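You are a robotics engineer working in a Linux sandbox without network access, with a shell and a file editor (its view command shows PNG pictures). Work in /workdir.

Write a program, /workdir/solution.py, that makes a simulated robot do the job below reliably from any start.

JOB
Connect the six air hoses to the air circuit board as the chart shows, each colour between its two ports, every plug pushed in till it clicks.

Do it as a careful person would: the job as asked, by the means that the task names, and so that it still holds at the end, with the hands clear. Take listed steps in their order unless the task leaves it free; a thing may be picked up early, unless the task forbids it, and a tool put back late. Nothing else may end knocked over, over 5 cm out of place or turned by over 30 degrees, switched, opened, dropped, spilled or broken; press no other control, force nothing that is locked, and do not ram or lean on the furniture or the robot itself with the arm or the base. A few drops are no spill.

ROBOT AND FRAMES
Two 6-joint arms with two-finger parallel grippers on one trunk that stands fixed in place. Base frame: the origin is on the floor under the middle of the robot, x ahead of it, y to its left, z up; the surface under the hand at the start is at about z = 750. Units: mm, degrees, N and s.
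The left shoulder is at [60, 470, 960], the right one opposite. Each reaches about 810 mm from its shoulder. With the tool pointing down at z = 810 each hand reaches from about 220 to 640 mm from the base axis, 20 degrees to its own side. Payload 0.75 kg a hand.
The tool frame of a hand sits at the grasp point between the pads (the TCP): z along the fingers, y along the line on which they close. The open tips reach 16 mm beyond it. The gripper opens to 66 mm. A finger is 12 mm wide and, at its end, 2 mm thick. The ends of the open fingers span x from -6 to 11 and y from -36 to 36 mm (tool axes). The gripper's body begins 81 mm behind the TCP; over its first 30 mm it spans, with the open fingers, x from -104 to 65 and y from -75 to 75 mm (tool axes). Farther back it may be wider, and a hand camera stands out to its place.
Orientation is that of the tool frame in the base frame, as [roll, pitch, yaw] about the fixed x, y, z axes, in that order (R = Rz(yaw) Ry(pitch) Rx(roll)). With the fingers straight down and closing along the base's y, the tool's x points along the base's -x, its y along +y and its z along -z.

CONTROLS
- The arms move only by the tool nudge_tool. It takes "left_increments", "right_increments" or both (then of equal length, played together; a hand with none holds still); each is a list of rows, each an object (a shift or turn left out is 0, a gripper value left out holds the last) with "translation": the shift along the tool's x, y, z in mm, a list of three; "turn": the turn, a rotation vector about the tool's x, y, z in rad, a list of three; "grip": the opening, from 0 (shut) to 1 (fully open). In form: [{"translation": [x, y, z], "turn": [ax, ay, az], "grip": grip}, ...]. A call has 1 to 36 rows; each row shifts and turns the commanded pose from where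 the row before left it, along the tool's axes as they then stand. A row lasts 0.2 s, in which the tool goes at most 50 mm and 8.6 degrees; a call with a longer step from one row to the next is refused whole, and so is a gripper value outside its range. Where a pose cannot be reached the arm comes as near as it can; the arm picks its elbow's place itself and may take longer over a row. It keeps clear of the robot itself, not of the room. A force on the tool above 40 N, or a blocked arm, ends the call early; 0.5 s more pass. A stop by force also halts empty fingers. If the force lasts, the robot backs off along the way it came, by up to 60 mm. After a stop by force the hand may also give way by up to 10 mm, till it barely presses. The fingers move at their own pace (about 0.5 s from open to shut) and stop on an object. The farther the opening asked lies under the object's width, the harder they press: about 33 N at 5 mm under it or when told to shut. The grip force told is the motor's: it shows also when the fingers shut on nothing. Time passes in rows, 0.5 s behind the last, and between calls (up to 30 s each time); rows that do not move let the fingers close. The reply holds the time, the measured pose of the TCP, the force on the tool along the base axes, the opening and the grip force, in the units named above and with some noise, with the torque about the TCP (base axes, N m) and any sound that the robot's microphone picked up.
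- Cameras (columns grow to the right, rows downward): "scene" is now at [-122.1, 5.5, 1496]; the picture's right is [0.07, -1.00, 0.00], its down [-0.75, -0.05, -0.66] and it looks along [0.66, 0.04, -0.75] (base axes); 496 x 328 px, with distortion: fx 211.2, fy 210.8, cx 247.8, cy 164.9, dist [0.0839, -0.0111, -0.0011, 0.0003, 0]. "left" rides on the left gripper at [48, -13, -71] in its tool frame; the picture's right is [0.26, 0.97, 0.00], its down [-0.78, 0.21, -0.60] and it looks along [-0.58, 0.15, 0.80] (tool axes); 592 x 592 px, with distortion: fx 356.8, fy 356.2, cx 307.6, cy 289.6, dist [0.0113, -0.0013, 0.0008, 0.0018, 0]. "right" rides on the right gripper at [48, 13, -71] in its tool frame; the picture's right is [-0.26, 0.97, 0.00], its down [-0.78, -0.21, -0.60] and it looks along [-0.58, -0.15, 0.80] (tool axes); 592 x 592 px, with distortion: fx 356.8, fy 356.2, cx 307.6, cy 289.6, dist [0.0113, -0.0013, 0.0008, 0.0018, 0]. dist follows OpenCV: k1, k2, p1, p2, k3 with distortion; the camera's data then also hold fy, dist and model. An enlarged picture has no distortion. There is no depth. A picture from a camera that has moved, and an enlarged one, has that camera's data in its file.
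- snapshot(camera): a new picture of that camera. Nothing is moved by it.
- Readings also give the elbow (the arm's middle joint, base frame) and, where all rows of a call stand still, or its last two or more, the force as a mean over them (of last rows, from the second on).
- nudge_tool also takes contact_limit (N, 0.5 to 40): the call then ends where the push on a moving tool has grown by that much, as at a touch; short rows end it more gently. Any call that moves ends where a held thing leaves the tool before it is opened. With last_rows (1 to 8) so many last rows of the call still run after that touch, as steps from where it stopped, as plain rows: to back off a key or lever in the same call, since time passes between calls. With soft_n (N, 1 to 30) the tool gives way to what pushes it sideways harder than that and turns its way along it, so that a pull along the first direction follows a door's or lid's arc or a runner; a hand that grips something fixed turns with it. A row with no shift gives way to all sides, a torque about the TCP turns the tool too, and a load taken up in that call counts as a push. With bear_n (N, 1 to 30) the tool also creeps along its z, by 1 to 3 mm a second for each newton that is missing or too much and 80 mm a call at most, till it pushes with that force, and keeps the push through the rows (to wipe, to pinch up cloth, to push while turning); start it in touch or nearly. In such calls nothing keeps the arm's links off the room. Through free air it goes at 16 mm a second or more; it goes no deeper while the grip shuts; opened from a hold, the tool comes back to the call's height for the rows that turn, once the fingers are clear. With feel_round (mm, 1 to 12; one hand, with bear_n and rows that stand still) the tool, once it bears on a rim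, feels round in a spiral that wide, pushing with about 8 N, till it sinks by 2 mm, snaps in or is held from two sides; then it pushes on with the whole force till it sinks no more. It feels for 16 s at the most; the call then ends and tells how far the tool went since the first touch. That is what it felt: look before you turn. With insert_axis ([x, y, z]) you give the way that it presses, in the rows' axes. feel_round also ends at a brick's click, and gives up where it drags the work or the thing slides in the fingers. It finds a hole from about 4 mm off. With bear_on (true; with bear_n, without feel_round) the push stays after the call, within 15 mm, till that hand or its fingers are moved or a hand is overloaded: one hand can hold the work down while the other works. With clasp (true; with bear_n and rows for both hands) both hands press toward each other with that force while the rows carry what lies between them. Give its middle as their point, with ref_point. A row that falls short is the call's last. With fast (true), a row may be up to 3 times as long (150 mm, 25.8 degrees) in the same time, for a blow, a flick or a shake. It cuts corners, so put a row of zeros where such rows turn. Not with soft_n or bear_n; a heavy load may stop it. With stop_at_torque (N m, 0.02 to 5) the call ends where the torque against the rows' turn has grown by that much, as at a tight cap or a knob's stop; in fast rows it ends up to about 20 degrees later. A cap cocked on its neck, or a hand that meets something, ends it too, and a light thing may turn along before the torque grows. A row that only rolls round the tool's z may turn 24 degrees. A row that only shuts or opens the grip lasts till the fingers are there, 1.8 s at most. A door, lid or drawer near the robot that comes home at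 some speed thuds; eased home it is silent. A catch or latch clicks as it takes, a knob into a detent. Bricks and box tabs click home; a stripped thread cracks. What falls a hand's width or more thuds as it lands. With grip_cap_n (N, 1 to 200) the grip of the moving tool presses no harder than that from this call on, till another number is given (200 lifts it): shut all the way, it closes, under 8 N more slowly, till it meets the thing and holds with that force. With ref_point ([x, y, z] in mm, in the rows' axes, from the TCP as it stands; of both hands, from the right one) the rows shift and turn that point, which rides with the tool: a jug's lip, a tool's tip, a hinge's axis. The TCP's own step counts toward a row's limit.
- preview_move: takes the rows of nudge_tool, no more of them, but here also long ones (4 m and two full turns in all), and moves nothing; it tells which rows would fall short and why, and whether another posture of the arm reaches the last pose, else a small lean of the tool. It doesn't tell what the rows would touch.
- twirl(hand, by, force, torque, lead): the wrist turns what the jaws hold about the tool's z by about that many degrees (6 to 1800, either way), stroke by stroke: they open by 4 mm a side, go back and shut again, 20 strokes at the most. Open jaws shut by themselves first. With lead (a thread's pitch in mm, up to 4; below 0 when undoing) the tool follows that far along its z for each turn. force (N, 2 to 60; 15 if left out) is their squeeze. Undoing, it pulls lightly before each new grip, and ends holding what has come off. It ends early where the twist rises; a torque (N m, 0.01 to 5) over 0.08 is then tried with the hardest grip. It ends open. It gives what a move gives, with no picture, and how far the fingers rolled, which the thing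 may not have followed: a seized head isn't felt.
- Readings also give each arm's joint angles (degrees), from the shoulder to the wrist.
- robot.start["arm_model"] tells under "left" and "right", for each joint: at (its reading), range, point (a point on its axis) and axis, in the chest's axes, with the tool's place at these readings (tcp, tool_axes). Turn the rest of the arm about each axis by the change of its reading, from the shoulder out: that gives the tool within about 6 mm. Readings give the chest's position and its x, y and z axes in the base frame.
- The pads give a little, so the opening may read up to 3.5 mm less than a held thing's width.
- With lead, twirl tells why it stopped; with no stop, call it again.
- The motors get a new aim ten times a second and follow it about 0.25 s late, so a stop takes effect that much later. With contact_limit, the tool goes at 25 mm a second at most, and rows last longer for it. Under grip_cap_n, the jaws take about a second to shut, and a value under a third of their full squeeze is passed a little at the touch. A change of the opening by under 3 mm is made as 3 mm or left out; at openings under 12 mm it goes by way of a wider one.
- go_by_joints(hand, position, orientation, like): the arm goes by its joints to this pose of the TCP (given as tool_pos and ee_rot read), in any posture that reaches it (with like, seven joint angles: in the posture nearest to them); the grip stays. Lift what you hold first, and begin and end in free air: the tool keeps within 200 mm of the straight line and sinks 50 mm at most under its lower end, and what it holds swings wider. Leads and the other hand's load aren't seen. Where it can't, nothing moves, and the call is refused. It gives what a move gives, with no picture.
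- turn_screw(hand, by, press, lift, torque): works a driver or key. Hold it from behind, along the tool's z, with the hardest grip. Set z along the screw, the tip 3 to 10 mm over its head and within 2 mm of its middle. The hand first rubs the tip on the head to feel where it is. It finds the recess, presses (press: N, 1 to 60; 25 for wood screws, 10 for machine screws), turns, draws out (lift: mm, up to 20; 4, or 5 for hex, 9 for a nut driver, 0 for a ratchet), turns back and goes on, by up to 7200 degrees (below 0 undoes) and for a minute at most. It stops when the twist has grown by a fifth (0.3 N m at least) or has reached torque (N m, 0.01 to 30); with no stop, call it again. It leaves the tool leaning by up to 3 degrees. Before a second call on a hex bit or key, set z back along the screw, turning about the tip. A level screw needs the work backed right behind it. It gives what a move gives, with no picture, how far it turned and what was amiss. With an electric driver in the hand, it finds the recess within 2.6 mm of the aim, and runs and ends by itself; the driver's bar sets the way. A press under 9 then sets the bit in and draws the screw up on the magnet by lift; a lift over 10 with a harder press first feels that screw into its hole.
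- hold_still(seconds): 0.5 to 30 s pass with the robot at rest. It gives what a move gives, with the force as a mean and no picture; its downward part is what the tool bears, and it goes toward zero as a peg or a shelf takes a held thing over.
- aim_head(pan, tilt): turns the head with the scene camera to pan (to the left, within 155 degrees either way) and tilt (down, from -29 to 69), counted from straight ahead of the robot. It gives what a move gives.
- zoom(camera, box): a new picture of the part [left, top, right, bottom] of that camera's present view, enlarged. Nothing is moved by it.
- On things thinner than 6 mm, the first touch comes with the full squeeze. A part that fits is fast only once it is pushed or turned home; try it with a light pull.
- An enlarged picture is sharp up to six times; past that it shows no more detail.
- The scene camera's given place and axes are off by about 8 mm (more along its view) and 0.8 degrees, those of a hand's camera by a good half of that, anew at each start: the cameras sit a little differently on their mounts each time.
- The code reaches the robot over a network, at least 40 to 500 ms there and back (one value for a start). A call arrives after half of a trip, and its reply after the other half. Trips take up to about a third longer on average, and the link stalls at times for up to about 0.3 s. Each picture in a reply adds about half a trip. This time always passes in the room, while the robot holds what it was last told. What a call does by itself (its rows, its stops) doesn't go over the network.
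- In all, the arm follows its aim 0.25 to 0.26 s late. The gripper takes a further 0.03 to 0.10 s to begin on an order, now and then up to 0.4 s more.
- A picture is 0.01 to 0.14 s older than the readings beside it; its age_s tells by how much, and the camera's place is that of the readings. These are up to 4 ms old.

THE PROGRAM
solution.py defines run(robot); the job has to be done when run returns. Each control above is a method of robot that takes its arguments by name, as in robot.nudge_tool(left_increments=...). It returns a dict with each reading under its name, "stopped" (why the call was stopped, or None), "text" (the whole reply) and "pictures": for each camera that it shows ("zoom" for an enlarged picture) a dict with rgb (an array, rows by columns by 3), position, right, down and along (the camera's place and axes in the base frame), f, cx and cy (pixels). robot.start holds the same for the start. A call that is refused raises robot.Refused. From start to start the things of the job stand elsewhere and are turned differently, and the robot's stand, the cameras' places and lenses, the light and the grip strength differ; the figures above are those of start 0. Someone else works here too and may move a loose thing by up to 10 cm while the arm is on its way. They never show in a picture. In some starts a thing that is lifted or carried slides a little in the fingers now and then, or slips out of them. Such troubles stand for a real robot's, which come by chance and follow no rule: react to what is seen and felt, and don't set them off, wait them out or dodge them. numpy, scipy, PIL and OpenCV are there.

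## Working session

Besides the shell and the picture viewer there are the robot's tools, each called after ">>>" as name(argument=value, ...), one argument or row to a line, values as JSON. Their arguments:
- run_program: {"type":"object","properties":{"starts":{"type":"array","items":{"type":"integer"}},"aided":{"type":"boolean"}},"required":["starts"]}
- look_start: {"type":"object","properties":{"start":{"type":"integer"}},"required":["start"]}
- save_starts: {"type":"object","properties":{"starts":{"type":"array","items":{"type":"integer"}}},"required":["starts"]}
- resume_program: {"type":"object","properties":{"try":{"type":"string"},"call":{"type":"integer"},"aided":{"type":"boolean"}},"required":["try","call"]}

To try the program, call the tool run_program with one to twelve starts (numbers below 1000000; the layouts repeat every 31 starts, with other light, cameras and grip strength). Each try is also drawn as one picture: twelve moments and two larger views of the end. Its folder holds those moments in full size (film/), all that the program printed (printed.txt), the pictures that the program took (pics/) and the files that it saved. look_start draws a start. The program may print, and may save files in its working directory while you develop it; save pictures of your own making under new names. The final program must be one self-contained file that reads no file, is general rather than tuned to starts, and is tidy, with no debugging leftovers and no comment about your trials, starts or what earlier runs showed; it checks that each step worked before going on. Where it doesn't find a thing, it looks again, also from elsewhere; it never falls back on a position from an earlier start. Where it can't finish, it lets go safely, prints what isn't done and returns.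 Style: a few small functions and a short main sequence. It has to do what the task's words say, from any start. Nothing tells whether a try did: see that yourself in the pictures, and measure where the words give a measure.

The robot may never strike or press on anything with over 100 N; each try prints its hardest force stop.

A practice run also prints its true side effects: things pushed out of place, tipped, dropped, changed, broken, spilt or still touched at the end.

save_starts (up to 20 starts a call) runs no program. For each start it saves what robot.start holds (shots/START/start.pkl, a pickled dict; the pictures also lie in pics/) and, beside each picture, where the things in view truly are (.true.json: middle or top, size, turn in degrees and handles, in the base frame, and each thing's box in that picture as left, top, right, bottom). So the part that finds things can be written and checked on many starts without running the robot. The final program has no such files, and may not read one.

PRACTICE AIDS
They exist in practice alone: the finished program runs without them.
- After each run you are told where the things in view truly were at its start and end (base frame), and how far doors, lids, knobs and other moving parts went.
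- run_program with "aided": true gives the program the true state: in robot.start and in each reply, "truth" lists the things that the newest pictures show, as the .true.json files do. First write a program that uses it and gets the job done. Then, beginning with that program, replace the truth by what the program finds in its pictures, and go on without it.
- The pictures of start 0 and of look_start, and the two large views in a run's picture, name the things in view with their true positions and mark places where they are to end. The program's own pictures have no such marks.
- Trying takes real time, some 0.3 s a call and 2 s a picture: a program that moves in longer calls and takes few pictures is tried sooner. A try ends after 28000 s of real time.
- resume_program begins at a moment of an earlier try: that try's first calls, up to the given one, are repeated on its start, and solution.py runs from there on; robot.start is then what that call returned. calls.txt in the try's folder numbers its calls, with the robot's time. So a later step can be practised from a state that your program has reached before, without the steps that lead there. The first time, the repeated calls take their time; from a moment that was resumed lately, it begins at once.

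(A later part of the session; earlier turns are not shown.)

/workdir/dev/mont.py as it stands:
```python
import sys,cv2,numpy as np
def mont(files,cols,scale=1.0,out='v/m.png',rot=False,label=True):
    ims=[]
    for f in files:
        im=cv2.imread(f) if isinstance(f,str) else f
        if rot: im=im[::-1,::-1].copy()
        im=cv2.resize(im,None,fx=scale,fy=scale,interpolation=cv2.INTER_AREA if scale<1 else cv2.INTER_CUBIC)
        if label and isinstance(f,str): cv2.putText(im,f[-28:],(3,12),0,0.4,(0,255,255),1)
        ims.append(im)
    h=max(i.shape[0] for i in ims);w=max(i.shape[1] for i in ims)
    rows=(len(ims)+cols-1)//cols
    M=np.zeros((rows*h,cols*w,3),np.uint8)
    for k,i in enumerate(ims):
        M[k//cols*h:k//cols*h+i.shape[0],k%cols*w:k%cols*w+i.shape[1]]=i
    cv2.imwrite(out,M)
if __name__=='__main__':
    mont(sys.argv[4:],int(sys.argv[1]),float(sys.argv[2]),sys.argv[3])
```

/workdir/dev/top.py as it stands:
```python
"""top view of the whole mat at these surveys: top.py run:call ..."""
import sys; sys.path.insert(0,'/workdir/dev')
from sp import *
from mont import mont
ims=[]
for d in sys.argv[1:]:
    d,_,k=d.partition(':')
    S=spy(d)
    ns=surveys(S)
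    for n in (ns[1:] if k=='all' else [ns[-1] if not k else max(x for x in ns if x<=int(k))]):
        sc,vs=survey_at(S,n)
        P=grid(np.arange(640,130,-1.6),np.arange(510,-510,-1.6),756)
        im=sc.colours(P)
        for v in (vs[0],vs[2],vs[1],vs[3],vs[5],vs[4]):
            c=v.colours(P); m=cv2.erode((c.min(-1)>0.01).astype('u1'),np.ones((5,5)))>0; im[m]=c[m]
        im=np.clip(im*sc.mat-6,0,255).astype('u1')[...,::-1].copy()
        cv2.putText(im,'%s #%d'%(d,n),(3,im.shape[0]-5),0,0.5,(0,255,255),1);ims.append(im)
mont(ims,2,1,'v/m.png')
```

>>> resume_program(
  try="046_start82",
  call=204,
  aided=true,
)

```text
start 82: the program ran to its end; ended at 244 s after 16 calls; force stops 0; side effects: none; picture: runs/047_start82/film.png
truly, at the start (base frame, mm): green air hose middle [377.0, 45.0, 753.0]; green hose plug middle [351.0, 163.0, 756.0], turned 39.0 degrees; green hose plug middle [402.0, -74.0, 756.0], turned -177.0 degrees; orange air hose middle [265.0, -114.0, 753.0]; orange hose plug middle [283.0, 5.0, 756.0], turned -19.0 degrees; orange hose plug middle [246.0, -234.0, 756.0], turned 175.0 degrees; red air hose middle [332.0, -32.0, 753.0]; red hose plug middle [317.0, 123.0, 756.0], turned -178.0 degrees; red hose plug middle [347.0, -187.0, 756.0], turned 162.0 degrees; black air hose middle [391.0, 201.0, 754.0]; black hose plug middle [424.0, 318.0, 756.0], turned -14.0 degrees; black hose plug middle [355.0, 86.0, 756.0], turned -110.0 degrees; blue air hose middle [426.0, 27.0, 753.0]; blue hose plug middle [446.0, 207.0, 756.0], turned 173.0 degrees; blue hose plug middle [406.0, -153.0, 756.0], turned 172.0 degrees; yellow air hose middle [504.0, 146.0, 753.0]
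truly, at the end (base frame, mm): green air hose middle [365.0, 63.0, 760.0]; green hose plug middle [323.0, 175.0, 758.0], turned 24.0 degrees; green hose plug middle [390.0, -55.0, 756.0], turned -168.0 degrees; orange air hose middle [265.0, -114.0, 753.0]; orange hose plug middle [283.0, 5.0, 756.0], turned -19.0 degrees; orange hose plug middle [246.0, -234.0, 756.0], turned 175.0 degrees; red air hose middle [332.0, -32.0, 753.0]; red hose plug middle [317.0, 123.0, 756.0], turned -178.0 degrees; red hose plug middle [347.0, -187.0, 756.0], turned 162.0 degrees; black air hose middle [438.0, 210.0, 769.0]; black hose plug middle [352.0, 132.0, 756.0], turned 142.0 degrees; blue air hose middle [426.0, 27.0, 753.0]; blue hose plug middle [446.0, 207.0, 756.0], turned 171.0 degrees; blue hose plug middle [406.0, -153.0, 756.0], turned 170.0 degrees; yellow air hose middle [471.0, 100.0, 782.0]; yellow hose plug middle [547.0, 53.0, 792.0], turned -90.0 degrees
{} [355.8, 134.9, 768.5] 24.1 [1.0, -2.0, 12.8] []
{'translation': [-9.6, 6.7, -41]} [354.4, 149.9, 783.8] 24.0 [2.6, -2.7, -5.5] []
{'translation': [-10, 0, -24]} [352.8, 151.4, 809.6] 24.0 [-1.0, 1.0, -6.6] []
{'grip': 0} [352.7, 151.8, 810.4] 0.0 [-1.4, -0.7, -0.5] []
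{'grip': 1} [352.8, 151.2, 811.2] 65.7 [-1.7, 0.3, -5.9] []
{'translation': [-20, 0, -45]} [351.7, 149.6, 858.6] 65.7 [-0.2, 2.1, -6.7] []
{'grip': 0} [351.5, 148.9, 860.0] 0.0 [2.1, -1.3, -5.0] []
{'grip': 0.36} [351.6, 148.6, 860.4] 24.0 [2.4, -1.9, -4.6] []
```

```bash
cd /workdir && python3 - <<'EOF'
import cv2,glob,numpy as np
fs=sorted(glob.glob('runs/047_start82/pics/*left.png'));print(fs)
ims=[cv2.resize(cv2.imread(f),(340,340)) for f in fs[-8:]]
cv2.imwrite('v/m.png',np.vstack([np.hstack(ims[:4]),np.hstack(ims[4:])]))
EOF
```

```text
['runs/047_start82/pics/232_left.png', 'runs/047_start82/pics/234_left.png', 'runs/047_start82/pics/237_left.png', 'runs/047_start82/pics/239_left.png', 'runs/047_start82/pics/241_left.png', 'runs/047_start82/pics/243_left.png', 'runs/047_start82/pics/245_left.png', 'runs/047_start82/pics/247_left.png']
```

View /workdir/v/m.png

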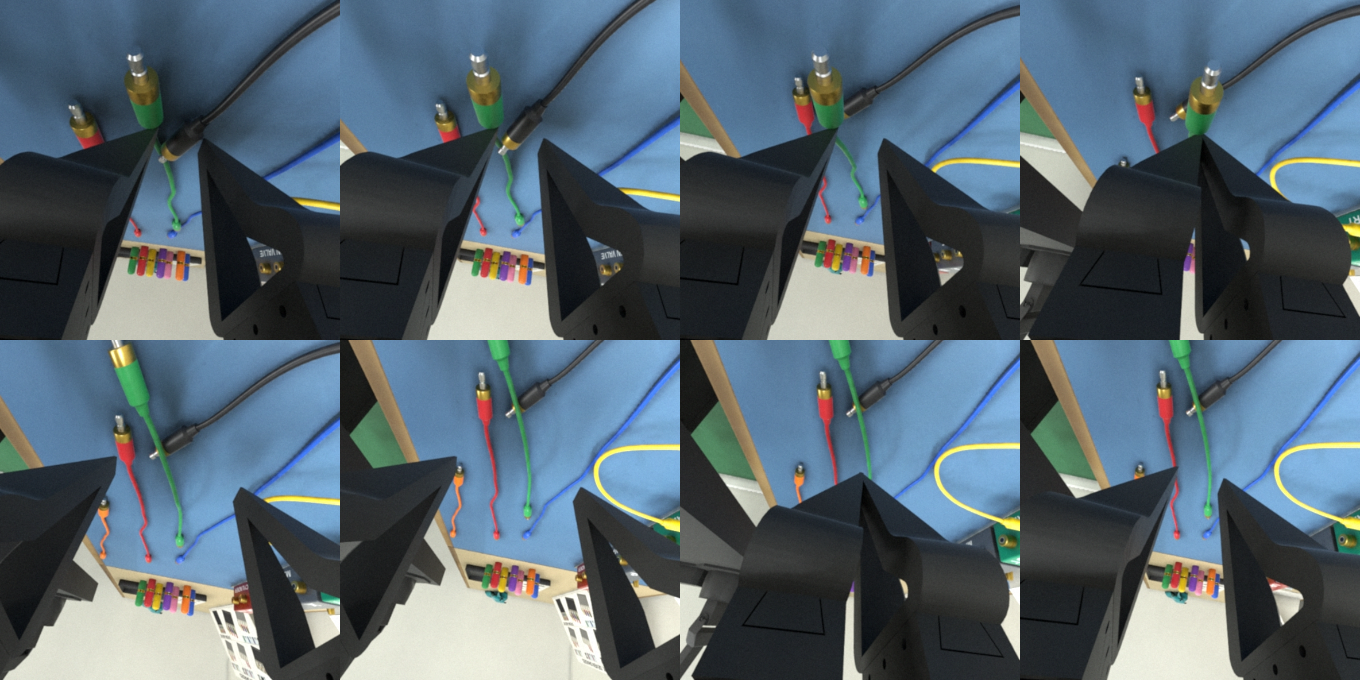

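```bash
cd /workdir && python3 dev/top.py 046_start90:155 046_start90:205 046_start90:377 046_start90:454 046_start90:490 046_start90:827 046_start90:919 046_start90:964; sed -n '/STEP #454/,/STEP #721/p' runs/046_start90/notes.txt | grep -v -E "waits|cal " | cut -c1-120;  sed -n '/STEP #919/,/STEP #1091/p' runs/046_start90/notes.txt | grep -v -E "waits|cal " | cut -c1-120
```

```text
STEP #454 t=557 black 1 left cost 3.8 [387.4  87.8] -75 tilt 25 roll 0  0  seated 5 failed 3
  #457 look (array([-5. , -2.5, -3. ]), 11)
  #467 down -6 [1.5 4.5 0.3] [-5.2, 8.0, 11.8]
  #469 width 12.2
  #475 held [ 5.4 -1.1 -5.3 19.1 -1.5] 0.64 0.4
  #476 STOP left ['stopped in row 13 (left hand): the force on the tool passed its limit at 40 N (the readings are from 
  #478 heard: pop, pop
  #490 STRUCK 2 14.09374999999983 None True
  #490 STRUCK IN 14.40624999999983 None True
STEP #490 t=632 black 1 left cost 2.7 [339.2 178.5] -75 tilt 15 roll 0  0  seated 3 failed 4
  #493 look (array([ -0.8,  -7.2, -18. ]), 32)
  #503 down -6 [ 0.   1.8 -0.1] [-4.9, 10.1, 20.3]
  #505 width 10.9
  #511 held [ 4.7 -0.1 -7.3 25.1  1.4] 0.75 0.28
  #525 search
STEP #549 t=716 black 1 left cost 1.6 [337.  224.6] -99 tilt 25 roll 0  0  seated 3 failed 5
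  #552 look (array([-1.8, -0.9,  1.5]), 25)
  #562 down -6 [1.  1.3 0.1] [-6.1, 7.7, 21.3]
  #564 width 10.7
  #570 held [ 9.7  0.9  1.  11.3  2. ] 0.74 0.4
  #584 search
STEP #608 t=826 black 1 left cost 1.1 [316.5 232.4] -98 tilt 25 roll 0  0  seated 3 failed 6
  #611 look (array([-0.3, -2.3, -1.5]), 20)
  #621 down -6 [0.7 2.6 0.4] [-17.4, 18.4, 28.2]
  #623 STOP left ['stopped in row 1 (left hand): the force on the tool passed its limit at 40 N (the readings are from a
  #625 width 10.9
  #631 held [  8.5   1.5 -15.1  19.    1.8] 0.75 0.35
  #645 search
STEP #669 t=938 black 1 left cost 6.3 [344.3 170.3] -77 tilt 35 roll -10  0  seated 3 failed 7
  #672 look (array([ 6.7, -3.2, -4.5]), 16) (array([ 6.4, -2.9, -4.5]), 16)
  #681 down -2 [-0.1  0.4  2.7] [-6.1, 11.3, 15.9]
  #683 width 10.7
  #689 held [-6.  -0.3  5.3 -8.9 -0.2] 0.92 0.85
  #702 enter [-4.2 -0.1 -0.7] [0.9 0.1 0.6] [5.4 0.  0.3]
  #704 heard: snap
  #707 push 16:2.0,1.2 18:4.9,1.1 True pull -0.2
STEP #721 t=1025 red DOWN right cost 2.4 [ 315.3 -297.4] -84 tilt 25 roll 0  0  seated 4 failed 7
STEP #919 t=1262 yellow 2 left cost 4.9 [409.4 119.6] -84 tilt 35 roll 0  0  seated 7 failed 9
  #922 look (array([ 14.8, -18.7, -30. ]), 10)
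STEP #934 t=1282 yellow 2 left cost 7.6 [410.  123.6] -80 tilt 15 roll 0  0  seated 7 failed 10
  #937 look (array([  8.5, -21.9, -27. ]), 15)
STEP #949 t=1303 yellow 2 left cost 6.3 [406.9 151.5] -106 tilt 15 roll 0 SKEW 0  seated 7 failed 11
  #952 look (array([22.1,  3.6, -4.5]), 14) (array([ -62. ,   -2.8, -166.5]), 24)
STEP #964 t=1326 yellow 2 left cost 1.5 [414.1 166.5] 87 tilt 25 roll 0  0  seated 7 failed 12
  #967 look (array([-81.4,  20.7, 162. ]), 19)
STEP #979 t=1351 yellow 2 left cost 7.0 [414.1 166.5] 87 tilt 15 roll 0  0  seated 7 failed 13
  #982 look (array([-86.7,  24.6, 159. ]), 21)
STEP #994 t=1377 yellow 2 left cost 9.2 [414.1 166.5] 87 tilt 35 roll 0 SKEW 0  seated 7 failed 14
  #997 look (array([2.6, 5.6, 9. ]), 13) (array([-24. ,   5.3, 175.5]), 12) (array([-10.5,   5.8,  15. ]), 10)
  #1006 down -2 [-0.6 -1.1  1.2] [2.2, -3.8, 7.1]
  #1008 width 0.0
STEP #1020 t=1415 yellow 2 left cost 9.9 [464.8 166.5] -84 tilt 25 roll 0 SKEW 0  seated 7 failed 15
  #1023 look (array([0.1, 2.3, 9. ]), 35)
  #1029 down 12 [ 3.4 -3.9 21. ] [-12.6, 3.3, 18.4]
STEP #1041 t=1440 yellow 2 left cost 8.4 [464.1 167.3] -75 tilt 15 roll 10  0  seated 7 failed 16
  #1044 look (array([ 0.5, -0.7,  4.5]), 54)
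  #1053 down -2 [ 3.8 -0.3  2.7] [-7.7, 2.8, 7.7]
  #1055 width 10.9
  #1061 held [-5.5 -0.  -2.   1.4  0.2] 0.88 0.77
  #1074 heard: snap
  #1074 enter [-4.   1.   0.1] [1.3 0.1 0.2] [10.6  0.3  0.3]
  #1077 push 16:0.2,-0.1 True pull -0.3
STEP #1091 t=1497 green X left cost 9.8 [278.4 150.5] -69 tilt 35 roll -10  -10  seated 8 failed 16
```

View /workdir/v/m.png

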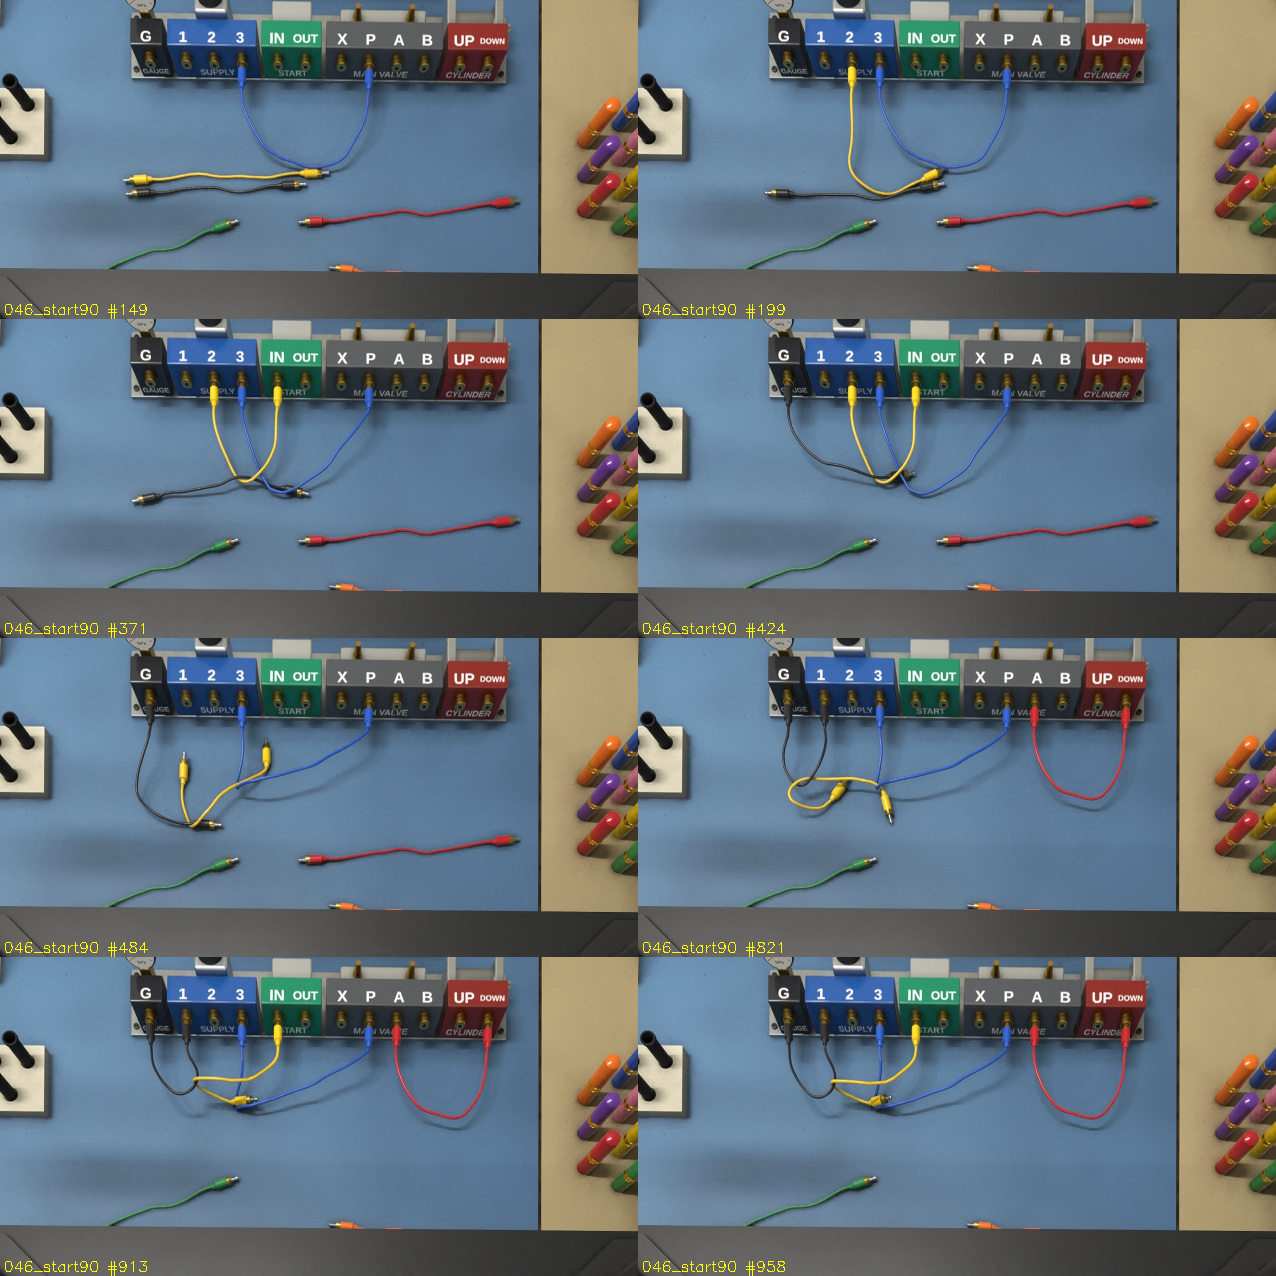

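```bash
cd /workdir && ls src dev && wc -l src/*.py && cat src/g_plan.py src/h_act.py src/i_job.py
```

```text
dev:
all31.py
an1.py
an2.py
an3.py
an4.py
an5.py
an6.py
base.py
col.py
dbg.py
dep.py
dg.py
ds.py
e1.py
e10.py
e11.py
e12.py
e13.py
e14.py
e15.py
e2.py
e3.py
e4.py
e5.py
e6.py
e7.py
e8.py
e9.py
ed.py
fin.py
hd.py
hl.py
kin.py
ld.py
lib.py
meas.py
meas2.py
meas3.py
meas4.py
meas5.py
meas6.py
mk.sh
mont.py
ms.py
nh.py
op.py
peek.py
pk.py
pl.py
r.py
sfm.py
slip.py
sp.py
spy.py
sw.py
t1.py
t10.py
t11.py
t12.py
t2.py
t3.py
t4.py
t5.py
t6.py
t7.py
t8.py
t9.py
top.py
x.py

src:
a_geom.py
b_view.py
c_board.py
d_arm.py
e_plug.py
f_table.py
g_plan.py
h_act.py
i_job.py
   73 src/a_geom.py
   64 src/b_view.py
   78 src/c_board.py
  209 src/d_arm.py
  154 src/e_plug.py
  160 src/f_table.py
  182 src/g_plan.py
  187 src/h_act.py
   43 src/i_job.py
 1150 total


# ---------------------------------------------------------------- the plan

ROLLS = (0, -10, 10, -20, 20, -30, 30)
SKEWS = (0, -28, 28)        # closing fingers turn a plug that lies on the mat by this much
FINGER_POINTS = [(2 + x * (6 - z / 6), 22 - z / 3, z) for x in (-1, 1) for z in range(10, -71, -10)]
BODY_POINTS = [(20, 75, -81), (-20, 75, -81), (65, 30, -81), (55, 28, -58), (-104, 25, -81)]
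HAND_POINTS = np.array([(x, side * y, z) for x, y, z in FINGER_POINTS + BODY_POINTS for side in (1, -1)])
FINGER_ROOM = patch(range(-42, -11, 2), [*range(-19, -8, 2), *range(9, 20, 2)])
REVERSED = shift(-27) @ frame(rot("z", 180)) @ shift(27)
Step = collections.namedtuple("Step", "cost colour plug port arm lean hold via goal aside")


def hold_for(tilt):
    """A plug's pose in a hand that has taken it by its body, tipped by `tilt`, the fingertips on the table."""
    hand = frame(tool_turn(tilt))
    hand[2, 3] = -PLUG_RADIUS - apply(hand, FINGERTIP)[2]
    pad = apply(hand, (2, 0, 0))
    hand[0, 3] = -27 - pad[0] - pad[2] * np.tan(np.radians(tilt))
    return inv(hand)


def obstacles(job, arm, hand):
    """Boxes, as pose and half sizes, round the robot's base plate, the board and the plugs in it."""
    misread = (hand - arm.motor_pose(arm.angles(hand)))[0, 3]
    return [(shift(max(misread, arm.error[6]), 0, 800), (180, 600, 50)), (job.board @ shift(80), (85, 295, 27)),
            (job.board @ shift(80, 205), (70, 95, 82)),
            *((job.board @ shift(-35, PORT_Y[port]), (43, 12, 12)) for port in job.seated)]


def best_lean(arm, plug, hold, boxes, extra=lambda hands: 0):
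    """The easiest lean in which to hold a plug at this pose, after its cost for the joints and for hindrances."""
    turns = np.array(list(itertools.product(ROLLS[:5], SKEWS) if on_mat(plug) else itertools.product(ROLLS, [0])))
    awkward = ((turns / (11 if on_mat(plug) else 16, 13)) ** 2).sum(1)      # on the mat, a lean makes the hold shallow
    leans = shift(-27) @ frame(rot("xz", turns)) @ shift(27)
    hands = plug @ leans @ inv(hold)
    points = HAND_POINTS @ hands[:, :3, :3].swapaxes(-1, -2) + hands[:, None, :3, 3]
    depths = np.max([(half - abs(apply(inv(pose), points))).min(-1).max(1) for pose, half in boxes], axis=0)
    costs = 10 * arm.strain(hands) + (depths.clip(0) / 5) ** 2 + awkward + extra(hands)
    return costs.min(), leans[costs.argmin()]


def crowding(paints, colour, plug):
    """The cost of other hoses that lie where the fingers take a plug."""
    others = np.delete(on_map(paints, apply(plug, FINGER_ROOM)), COLOURS.index(colour), axis=1)
    return min(20 * others.max(1).mean(), 4)


def free_spot(job, paints, arm, end, side, distances):
    """The best of some places before its port where this arm can lay a plug down."""
    spots = [job.board @ frame(rot("z", 75 * side), (-distance, PORT_Y[end.port] + y * side, PLUG_RADIUS - PORT_HEIGHT))
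             for distance in distances for y in (20, -15, 55)]
    return min(spots, key=lambda spot: int(crowding(paints, end.colour, spot) + 10 * arm.strain(spot @ inv(hold_for(25)))))


def among_loops(job, x, *ys):
    """The cost of a plug this far from the board, where hoses that are plugged in hang between these places along it."""
    loops = [PORT_Y[list(job.seated.keys() & ports)] for ports in job.chart.values()]
    return np.clip((x + 185) / 4, 0, 8) * any(any(legs < max(ys) + 25) and any(legs > min(ys) - 25) for legs in loops)


def tail_cost(job, port, tail):
    """The cost of a plug that comes to lie here, counted from this port: near an edge, the board or other hoses."""
    x, y = tail + PORTS[port, :2]
    edges = (255 - apply(job.board, (x, y, 0))[0], abs(y) - 300)
    return np.maximum(edges, 0).sum() / 6 + max(x + 130, 0) / 40 + among_loops(job, x, y, PORT_Y[port])


def taut_way(job, arm, end, side):
    """The best way for a loose hose's first plug, after its cost; the hose stays taut, as a slack one shoves others."""
    reach, mouth = hose_reach(job.chart[end.colour]), job.board @ shift(*PORTS[end.port])
    start, first_tail = apply(inv(mouth), [apply(end.plug, BODY), end.tail])[:, :2]
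    stop, rated = np.array([-17, 0]), []
    sideways = np.clip((30 * side, -120, 120), -290 - PORT_Y[end.port], 290 - PORT_Y[end.port])
    for corner in itertools.product((np.clip(start[0], -220, -100), -210), sideways, (80, 205)):
        way = np.vstack([np.linspace((*start, 80), corner, 7), np.linspace(corner, (*stop, 80), 4)[1:]])
        tail, cost = first_tail, norm(np.diff(way, axis=0), axis=1).sum() / 150
        for point in way:
            span = norm(tail - point[:2]) + 1e-6
            point[2] = np.clip(max(reach ** 2 - span ** 2, 0) ** 0.5, point[2], 220)
            tail = point[:2] + (tail - point[:2]) * min((reach ** 2 - point[2] ** 2) ** 0.5 / span, 1)
        way = apply(mouth, way - (0, 0, PORT_HEIGHT))[1:-1]
        cost += tail_cost(job, end.port, stop + (tail - stop) * reach / norm(tail - stop))
        rated.append((cost + 10 * arm.strain(frame(tool_turn(15), way[5])), way))
    return min(rated, key=lambda pair: pair[0])


def earlier_tries(job, end):
    """The steps that went for this plug where it lies and didn't bring it home."""
    return [step for step in job.failed if step.colour == end.colour and norm((step.plug - end.plug)[:3, 3]) < 20]


def repetition(tries, arm, hands):
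    """The cost of holding the hand about as in these earlier tries."""
    cost = 0
    for step in tries:
        turns = Rotation.from_matrix((step.hold @ inv(step.plug @ step.lean) @ hands)[:, :3, :3])
        cost += (6 if arm is step.arm else 3) * np.exp(-(np.degrees(turns.magnitude()) / 25) ** 2)
    return cost


def steps_for(job, paints, end, arm):
    """This arm's ways to bring a plug to its port, or to lay it down before it so that an arm can."""
    colour, plug, _, port, tail = end
    other = sum(job.chart[colour]) - port
    side, mouth = np.sign(PORT_Y[port] - PORT_Y[other]), job.board @ shift(*PORTS[port])
    first = other not in job.seated
    aside = free_spot(job, paints, arm, end, side, (195, 170, 220) if first else (175, 150))
    at_tail, via = (0, []) if tail is None else taut_way(job, arm, end, side)
    # How far the plug is to turn, give or take half a turn; any other turn would put a twist in the hose.
    usual = 0 if first else 110 if side * ((inv(job.board) @ plug)[1, 3] - PORT_Y[other]) > 0 else 190
    ways = ((mouth, np.eye(4), 0), (aside, np.eye(4), 10), (aside, REVERSED, 11))
    for tilt, (goal, flip, cost) in itertools.product((15, 25, 35), ways):
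        if goal is aside and abs(untwist(inv(plug) @ goal)).max() < 25:
            continue
        hold = hold_for(tilt) @ flip
        boxes = obstacles(job, arm, plug @ inv(hold))
        straight = arm.spin(goal @ inv(hold)) - heading(inv(mouth) @ goal)

        def drawbacks(hands):
            bend = side * (arm.spin(hands) - straight)
            twisting = 25 * (abs(bend - usual) > 190) + 5 * first * (bend < -30)
            return twisting + repetition(earlier_tries(job, end), arm, hands)
        at_plug, lean = best_lean(arm, plug, hold, boxes, drawbacks)
        at_goal, goal_lean = best_lean(arm, goal, hold, boxes)
        cost += at_plug + at_goal + at_tail + abs(tilt - 25) / 20 + crowding(paints, colour, plug)
        if first:
            later, _ = best_lean(job.arms[int(side < 0)], job.board @ shift(*PORTS[other]), hold_for(25), boxes)
            cost += min(later, 4)
        if goal is mouth:
            yield Step(cost, colour, plug, port, arm, lean, hold, via, mouth @ goal_lean, aside)
        else:
            yield Step(cost, colour, plug, port, arm, lean, hold, [], None, aside @ goal_lean)


def lying_over(paints, colour, start, stop):
    """The colours that show on the way along a hose that runs roughly straight between two points."""
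    along = np.linspace(start, stop, int(norm(stop - start)) + 2)
    across = np.outer(np.arange(-45, 46), np.cross(stop - start, (0, 0, 1)) / (norm(stop - start) + 1e-6))
    strip = on_map(paints, along[:, None] + across)
    gains = strip[..., COLOURS.index(colour)] + 0.1 * strip.max(-1)
    forth, back = (list(itertools.accumulate(rows, lambda best, row: row + maximum_filter1d(best, 3)))
                   for rows in (gains, gains[::-1]))
    seen = strip[range(len(strip)), np.argmax(np.add(forth, back[::-1]), axis=1)]
    return {other for other, shares in zip(COLOURS, seen.T) if other != colour and shares.max() > 0.6}


def waiting(job, paints, ends, end):
    """How long a plug can wait: hoses are finished one by one, from the board outward and from the top down."""
    if end.tail is None:
        return 0
    bodies = (apply(end.plug, BODY), end.tail)
    covered = lying_over(paints, end.colour, *bodies) & {other.colour for other in ends if other.tail is not None}
    own, tail = apply(inv(job.board), bodies)[:, :2]
    return 15 - max(own[0], tail[0]) / 6 + 25 * bool(covered) + among_loops(job, *own)


def plan(job, paints, ends, colours):
    """The best next step for the plugs of these colours, if there is one."""
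    rated = []
    for end in ends:
        tries = earlier_tries(job, end)
        if end.colour in colours and len(tries) < (5 if end.score > 0.22 else 1):
            wait = waiting(job, paints, ends, end) - 3 * end.score + 2 * len(tries)
            laid_down = sum(step.goal is None and step.colour == end.colour for step in job.failed)
            rated += [(step.cost + wait + 4 * laid_down * (step.goal is None), step)
                      for arm in job.arms for step in steps_for(job, paints, end, arm) if step.cost < 40]
    note("waits", {e.colour: round(waiting(job, paints, ends, e)) for e in ends[::-1]})
    return min(rated, key=lambda pair: pair[0], default=(0, None))[1]


def lift_clear(job, paints, colour):
    """A step that takes a hose's one plug out again and lifts the hose clear, as its other plug is out of reach."""
    (port,), reach = job.seated.keys() & job.chart[colour], hose_reach(job.chart[colour])
    del job.seated[port]
    mouth = job.board @ shift(*PORTS[port])
    tails = [rot("z", angle)[:2, 0] * reach for angle in (180, 160, 200, 140, 220, 125, 235)]
    top = (-220, 0.7 * min(tails, key=partial(tail_cost, job, port))[1], reach - PORT_HEIGHT)
    step = plan(job, paints, [End(colour, mouth @ shift(LOOSE_DEPTH + 5), 0.3, port, None)], [colour])
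    note("LIFT", colour, top)
    return step and step._replace(via=apply(mouth, [(-130, 0, 20), top]))


# ---------------------------------------------------------------- taking and plugging in

OPENING = 0.36
PECKS = [(0, 0), *(2.2 * rot("z", angle)[:2, 0] for angle in (90, 330, 210, 30, 150, 270))]
WIGGLES = ((0, 0), (0, 0), (0, 0.8), (0.8, 0), (-0.8, 0), (0, -0.8), (0, 0.8), (0, 0))


def holding(arm):
    return 8.5 < arm.width < 13.5


def creep(arm, goal):
    return arm.move(goal, pace=15 if norm((goal - arm.pose)[:3, 3]) > 8 else 1.5)


def over(step, plug, height, back=0.0):
    """The hand's pose at this height over its grasp of a plug."""
    return plug @ step.lean @ shift(-back, 0, height) @ inv(step.hold)


def sight_plug(step, close_views):
    """The pose of a step's plug as the hand's camera sees it from close by; None where it isn't as planned."""
    step.arm.move(over(step, step.plug, 50))
    close_views.append(step.arm.look())
    x, y, _ = apply(step.plug, BODY)
    found = find_plugs(close_views[-1], step.colour, (x - 45, x + 45), (y - 45, y + 45))
    note("look", *[(untwist(inv(step.plug) @ p)[[0, 1, 5]], int(100 * s)) for p, s in found])
    plug, _ = max(found, key=lambda candidate: candidate[1], default=(None, 0))
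    if plug is not None and abs(untwist(inv(step.plug) @ plug)).max() < 25:
        close_views.clear()
        return plug


def sink(step, plug, heights, pace):
    """Lowers the hand over a plug, height by height; tells whether it did so without coming to rest on something."""
    for height in heights:
        step.arm.move(over(step, plug, height), pace=pace, free=height > 10)
        if (step.arm.pose - over(step, plug, height))[2, 3] > np.clip(height + 5, 3, 6):
            note("down", height, (inv(over(step, plug, 0) @ step.hold) @ step.arm.pose @ step.hold)[:3, 3], step.arm.reply[step.arm.side + "_force"])
            return False
    return True


def pick(step, plug):
    """Takes a plug from the mat; the fingers come down shut, so that no hose gets between them."""
    arm, plug, slant = step.arm, plug @ shift(-2), abs(step.lean[2, 1])
    arm.move(over(step, plug, 45), grip=0)
    if not (sink(step, plug, (35, 28), 15) and arm.grip(OPENING + 0.006 * abs(heading(step.lean)))
            and sink(step, plug, (20, 12), 4)):
        return False
    sink(step, plug, range(6, -15, -4), 3)
    if (arm.pose - over(step, plug, 0))[2, 3] > 7.5 + 14 * slant:
        return False
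    arm.move(shift(z=-1 - 6 * slant) @ arm.pose, free=False)
    arm.grip(0)
    note("width", arm.width)
    for place in ((14, 0), (22, 20), (75, 20)) if holding(arm) else ():      # backward, from under other hoses
        arm.move(over(step, plug, *place), pace=15)
    return holding(arm)


def withdraw(arm, hold, line):
    """Draws the held plug straight out of its port."""
    for force in (6, 12, 16, 20):
        if (inv(line) @ arm.pose @ hold)[0, 3] > 0:
            press(arm, hold, line, -2, -force)
    arm.move(line @ shift(-22) @ inv(hold), pace=8, free=False)


def take_from_port(step):
    """Takes a plug that is in its port but hasn't clicked, and draws it out; tells whether it is held."""
    arm = step.arm
    for height in (40, 25, 15, 7, 0):
        creep(arm, over(step, step.plug, height))
    arm.grip(0)
    note("from port", arm.width)
    if holding(arm):
        withdraw(arm, step.hold, step.plug @ shift(-LOOSE_DEPTH) @ step.lean)
    return holding(arm)


def measure_hold(arm, view, hold):
    """The plug's pose in the hand, or None where it doesn't show or can't be plugged in as it is held."""
    close = arm.look_close(view, apply(arm.pose @ hold, (-27, 0, 0)), 190)
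    close.pose = inv(arm.pose) @ close.pose
    score, rough = partial(edge_scores, close, edge_maps(close)), []
    for across in (-1.2, 0, 1.2):
        poses = varied(hold, range(-16, 15), [across], np.arange(-7, 7.1, 0.7), [0], range(-24, 25, 3), [0])
        rough += [climb(score, pose, (0.6, 0.4, 0.4, 0, 1.5, 1), 2) for pose in poses[score(poses).argsort()[-2:]]]
    found, agreement = trace_edges(close, max(rough, key=lambda fit: fit[1])[0])
    note("held", untwist(inv(hold) @ found)[[0, 1, 2, 4, 5]], round(max(s for _, s in rough), 2), round(agreement, 2), pic=(close, found))
    firm = apply(inv(found), FINGERTIP)[2] < -3 and inv(found)[0, 3] < -21.5
    return found if agreement > 0.48 and firm else None


def press(arm, hold, line, advance, force):
    """Moves the held plug on along a line, with this force behind it."""
    depth = (inv(line) @ arm.pose @ hold)[0, 3]
    arm.follow([arm.angles(line @ shift(depth + advance) @ inv(hold))], free=False, extra=arm.yielding(hold, force))


def enter(arm, hold, line):
    """Brings the tip up to the mouth along this line and presses lightly; tells whether it went in."""
    for gap in (19, 14, 10, 6.5, 4):
        creep(arm, line @ shift(-gap) @ inv(hold))
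    arm.clicked = False
    trace = [(inv(line) @ arm.pose @ hold)[:3, 3]]
    for force in (0, 2, 4, 6, 8, 10, 10):
        depth, *across = (inv(line) @ arm.pose @ hold)[:3, 3]
        if depth > 8:
            break
        press(arm, hold, line @ shift(0, *np.multiply(across, depth > 0.5)), 1.5, force)
        trace.append((inv(line) @ arm.pose @ hold)[:3, 3])
    note("enter", trace[0], trace[min(3, len(trace) - 1)], trace[-1])
    depth, *across = (inv(line) @ arm.pose @ hold)[:3, 3]
    return arm.clicked or depth > 2 and norm(across) < 4.5


def push_home(arm, hold):
    """Pushes ever harder, easing the plug straight in between, till it clicks; tells whether it is fast."""
    line, trace = arm.pose @ hold, []
    for force, wiggle in zip((16, 18, 20, 22, 24, 26, 28, 31), WIGGLES):
        arm.rest(arm.yielding(hold, force, 0, 1))
        trace.append("%d:%.1f,%.1f" % (force, *(inv(line) @ arm.pose @ hold)[:3:2, 3]))
        if arm.clicked or (inv(line) @ arm.pose @ hold)[0, 3] > 9:
            break
        press(arm, hold, line @ shift(0, *wiggle), 0.5, 8)
    arm.rest()
    home = arm.pose @ hold
    arm.rest(arm.yielding(hold, -6))
    note("push", *trace, arm.clicked, "pull", (inv(home) @ arm.pose @ hold)[0, 3].round(1))
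    fast = arm.clicked and (inv(home) @ arm.pose @ hold)[0, 3] > -2
    if fast:
        arm.rest(arm.yielding(hold, 12))
        arm.rest()
    return fast


def plug_in(step, board):
    """Sights the port and the held plug from close by and plugs it in; tells whether it is home."""
    arm, hold = step.arm, step.hold
    for via, pecks in ((step.via, PECKS[:2]), ((), PECKS[:4]), ((), PECKS[:1] + PECKS[4:])):
        turn = (step.goal @ inv(hold))[:3, :3]
        arm.move(frame(turn, step.goal[:3, 3] - turn @ (0, -22 * arm.sign, 70)), pace=25, via=via)
        view = arm.look()
        arm.calibrate(view, *sight_ports(view, board, 8))
        if not holding(arm) or (hold := measure_hold(arm, view, hold)) is None:
            return False
        arm.move(step.goal @ shift(-27, 0, 20) @ inv(hold))
        for across in pecks:
            line = shift(z=0.6) @ step.goal @ shift(0, *across)
            entered = holding(arm) and enter(arm, hold, line)
            if entered and push_home(arm, hold):
                return True
            withdraw(arm, hold, line)
            if entered or not holding(arm):
                break
    return False


def lay_down(step):
    """Lays the held plug on the mat before its port."""
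    for height in (70, 3):
        step.arm.move(shift(z=height) @ step.aside @ inv(step.hold), pace=20, free=False)


def let_go(arm):
    arm.grip(OPENING)
    arm.move(arm.pose @ shift(z=-25), pace=15, free=False)
    arm.move(shift(z=80) @ arm.pose)
    park(arm)


def carry_out(job, step):
    """Takes a plug to its port, or else lays it down; tells whether it is home."""
    step.arm.move(shift(z=80) @ over(step, step.plug, 50), pace=45, grip=OPENING)
    if on_mat(step.plug):
        held = (plug := sight_plug(step, job.close_views)) is not None and pick(step, plug)
    else:
        held = take_from_port(step)
    home = held and step.goal is not None and plug_in(step, job.board)
    if holding(step.arm) and not home:
        lay_down(step)
    let_go(step.arm)
    return home


# ---------------------------------------------------------------- the job

MOST_STEPS = 36


def next_step(robot, job):
    """Looks at the table and plans a step, for a hose that is begun before any other; None where none is left."""
    views = survey(robot, job.rise)[1]
    ends, paints = open_ends(job, views + job.close_views), map_paints(views)
    if len(job.seated) == len(PORTS):
        return None
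    begun = [colour for colour, ports in job.chart.items() if len(job.seated.keys() & ports) == 1]
    step = plan(job, paints, ends, begun or COLOURS)
    if step is None:
        note("search")
        step = plan(job, paints, open_ends(job, views + search_by_hand(job.arms)), begun or COLOURS)
    if step is None and begun:
        step = lift_clear(job, paints, begun[0])
    note_step(robot, step, job)
    return step


def run(robot):
    arms = [Arm(robot, side) for side in ("left", "right")]
    for arm in arms:
        park(arm)
    found = find_board(robot)
    if not (found and all(calibrate_at_board(arm, found[0]) or calibrate_at_board(arm, found[0]) for arm in arms)):
        print("Not done: no hose is connected, as the board or its chart could not be made out.")
        return
    job = Job(arms, *found, {}, [], [])
    for count in itertools.count():
        step = next_step(robot, job)
        if step is None or count == MOST_STEPS:
            break
        if carry_out(job, step):
            job.seated[step.port] = None
        else:
            job.failed.append(step)
    left = [name for port, name in enumerate(PORT_NAMES) if port not in job.seated]
    print("Not done: no plug has clicked in " + ", ".join(left) if left else "All six hoses are connected.")
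```

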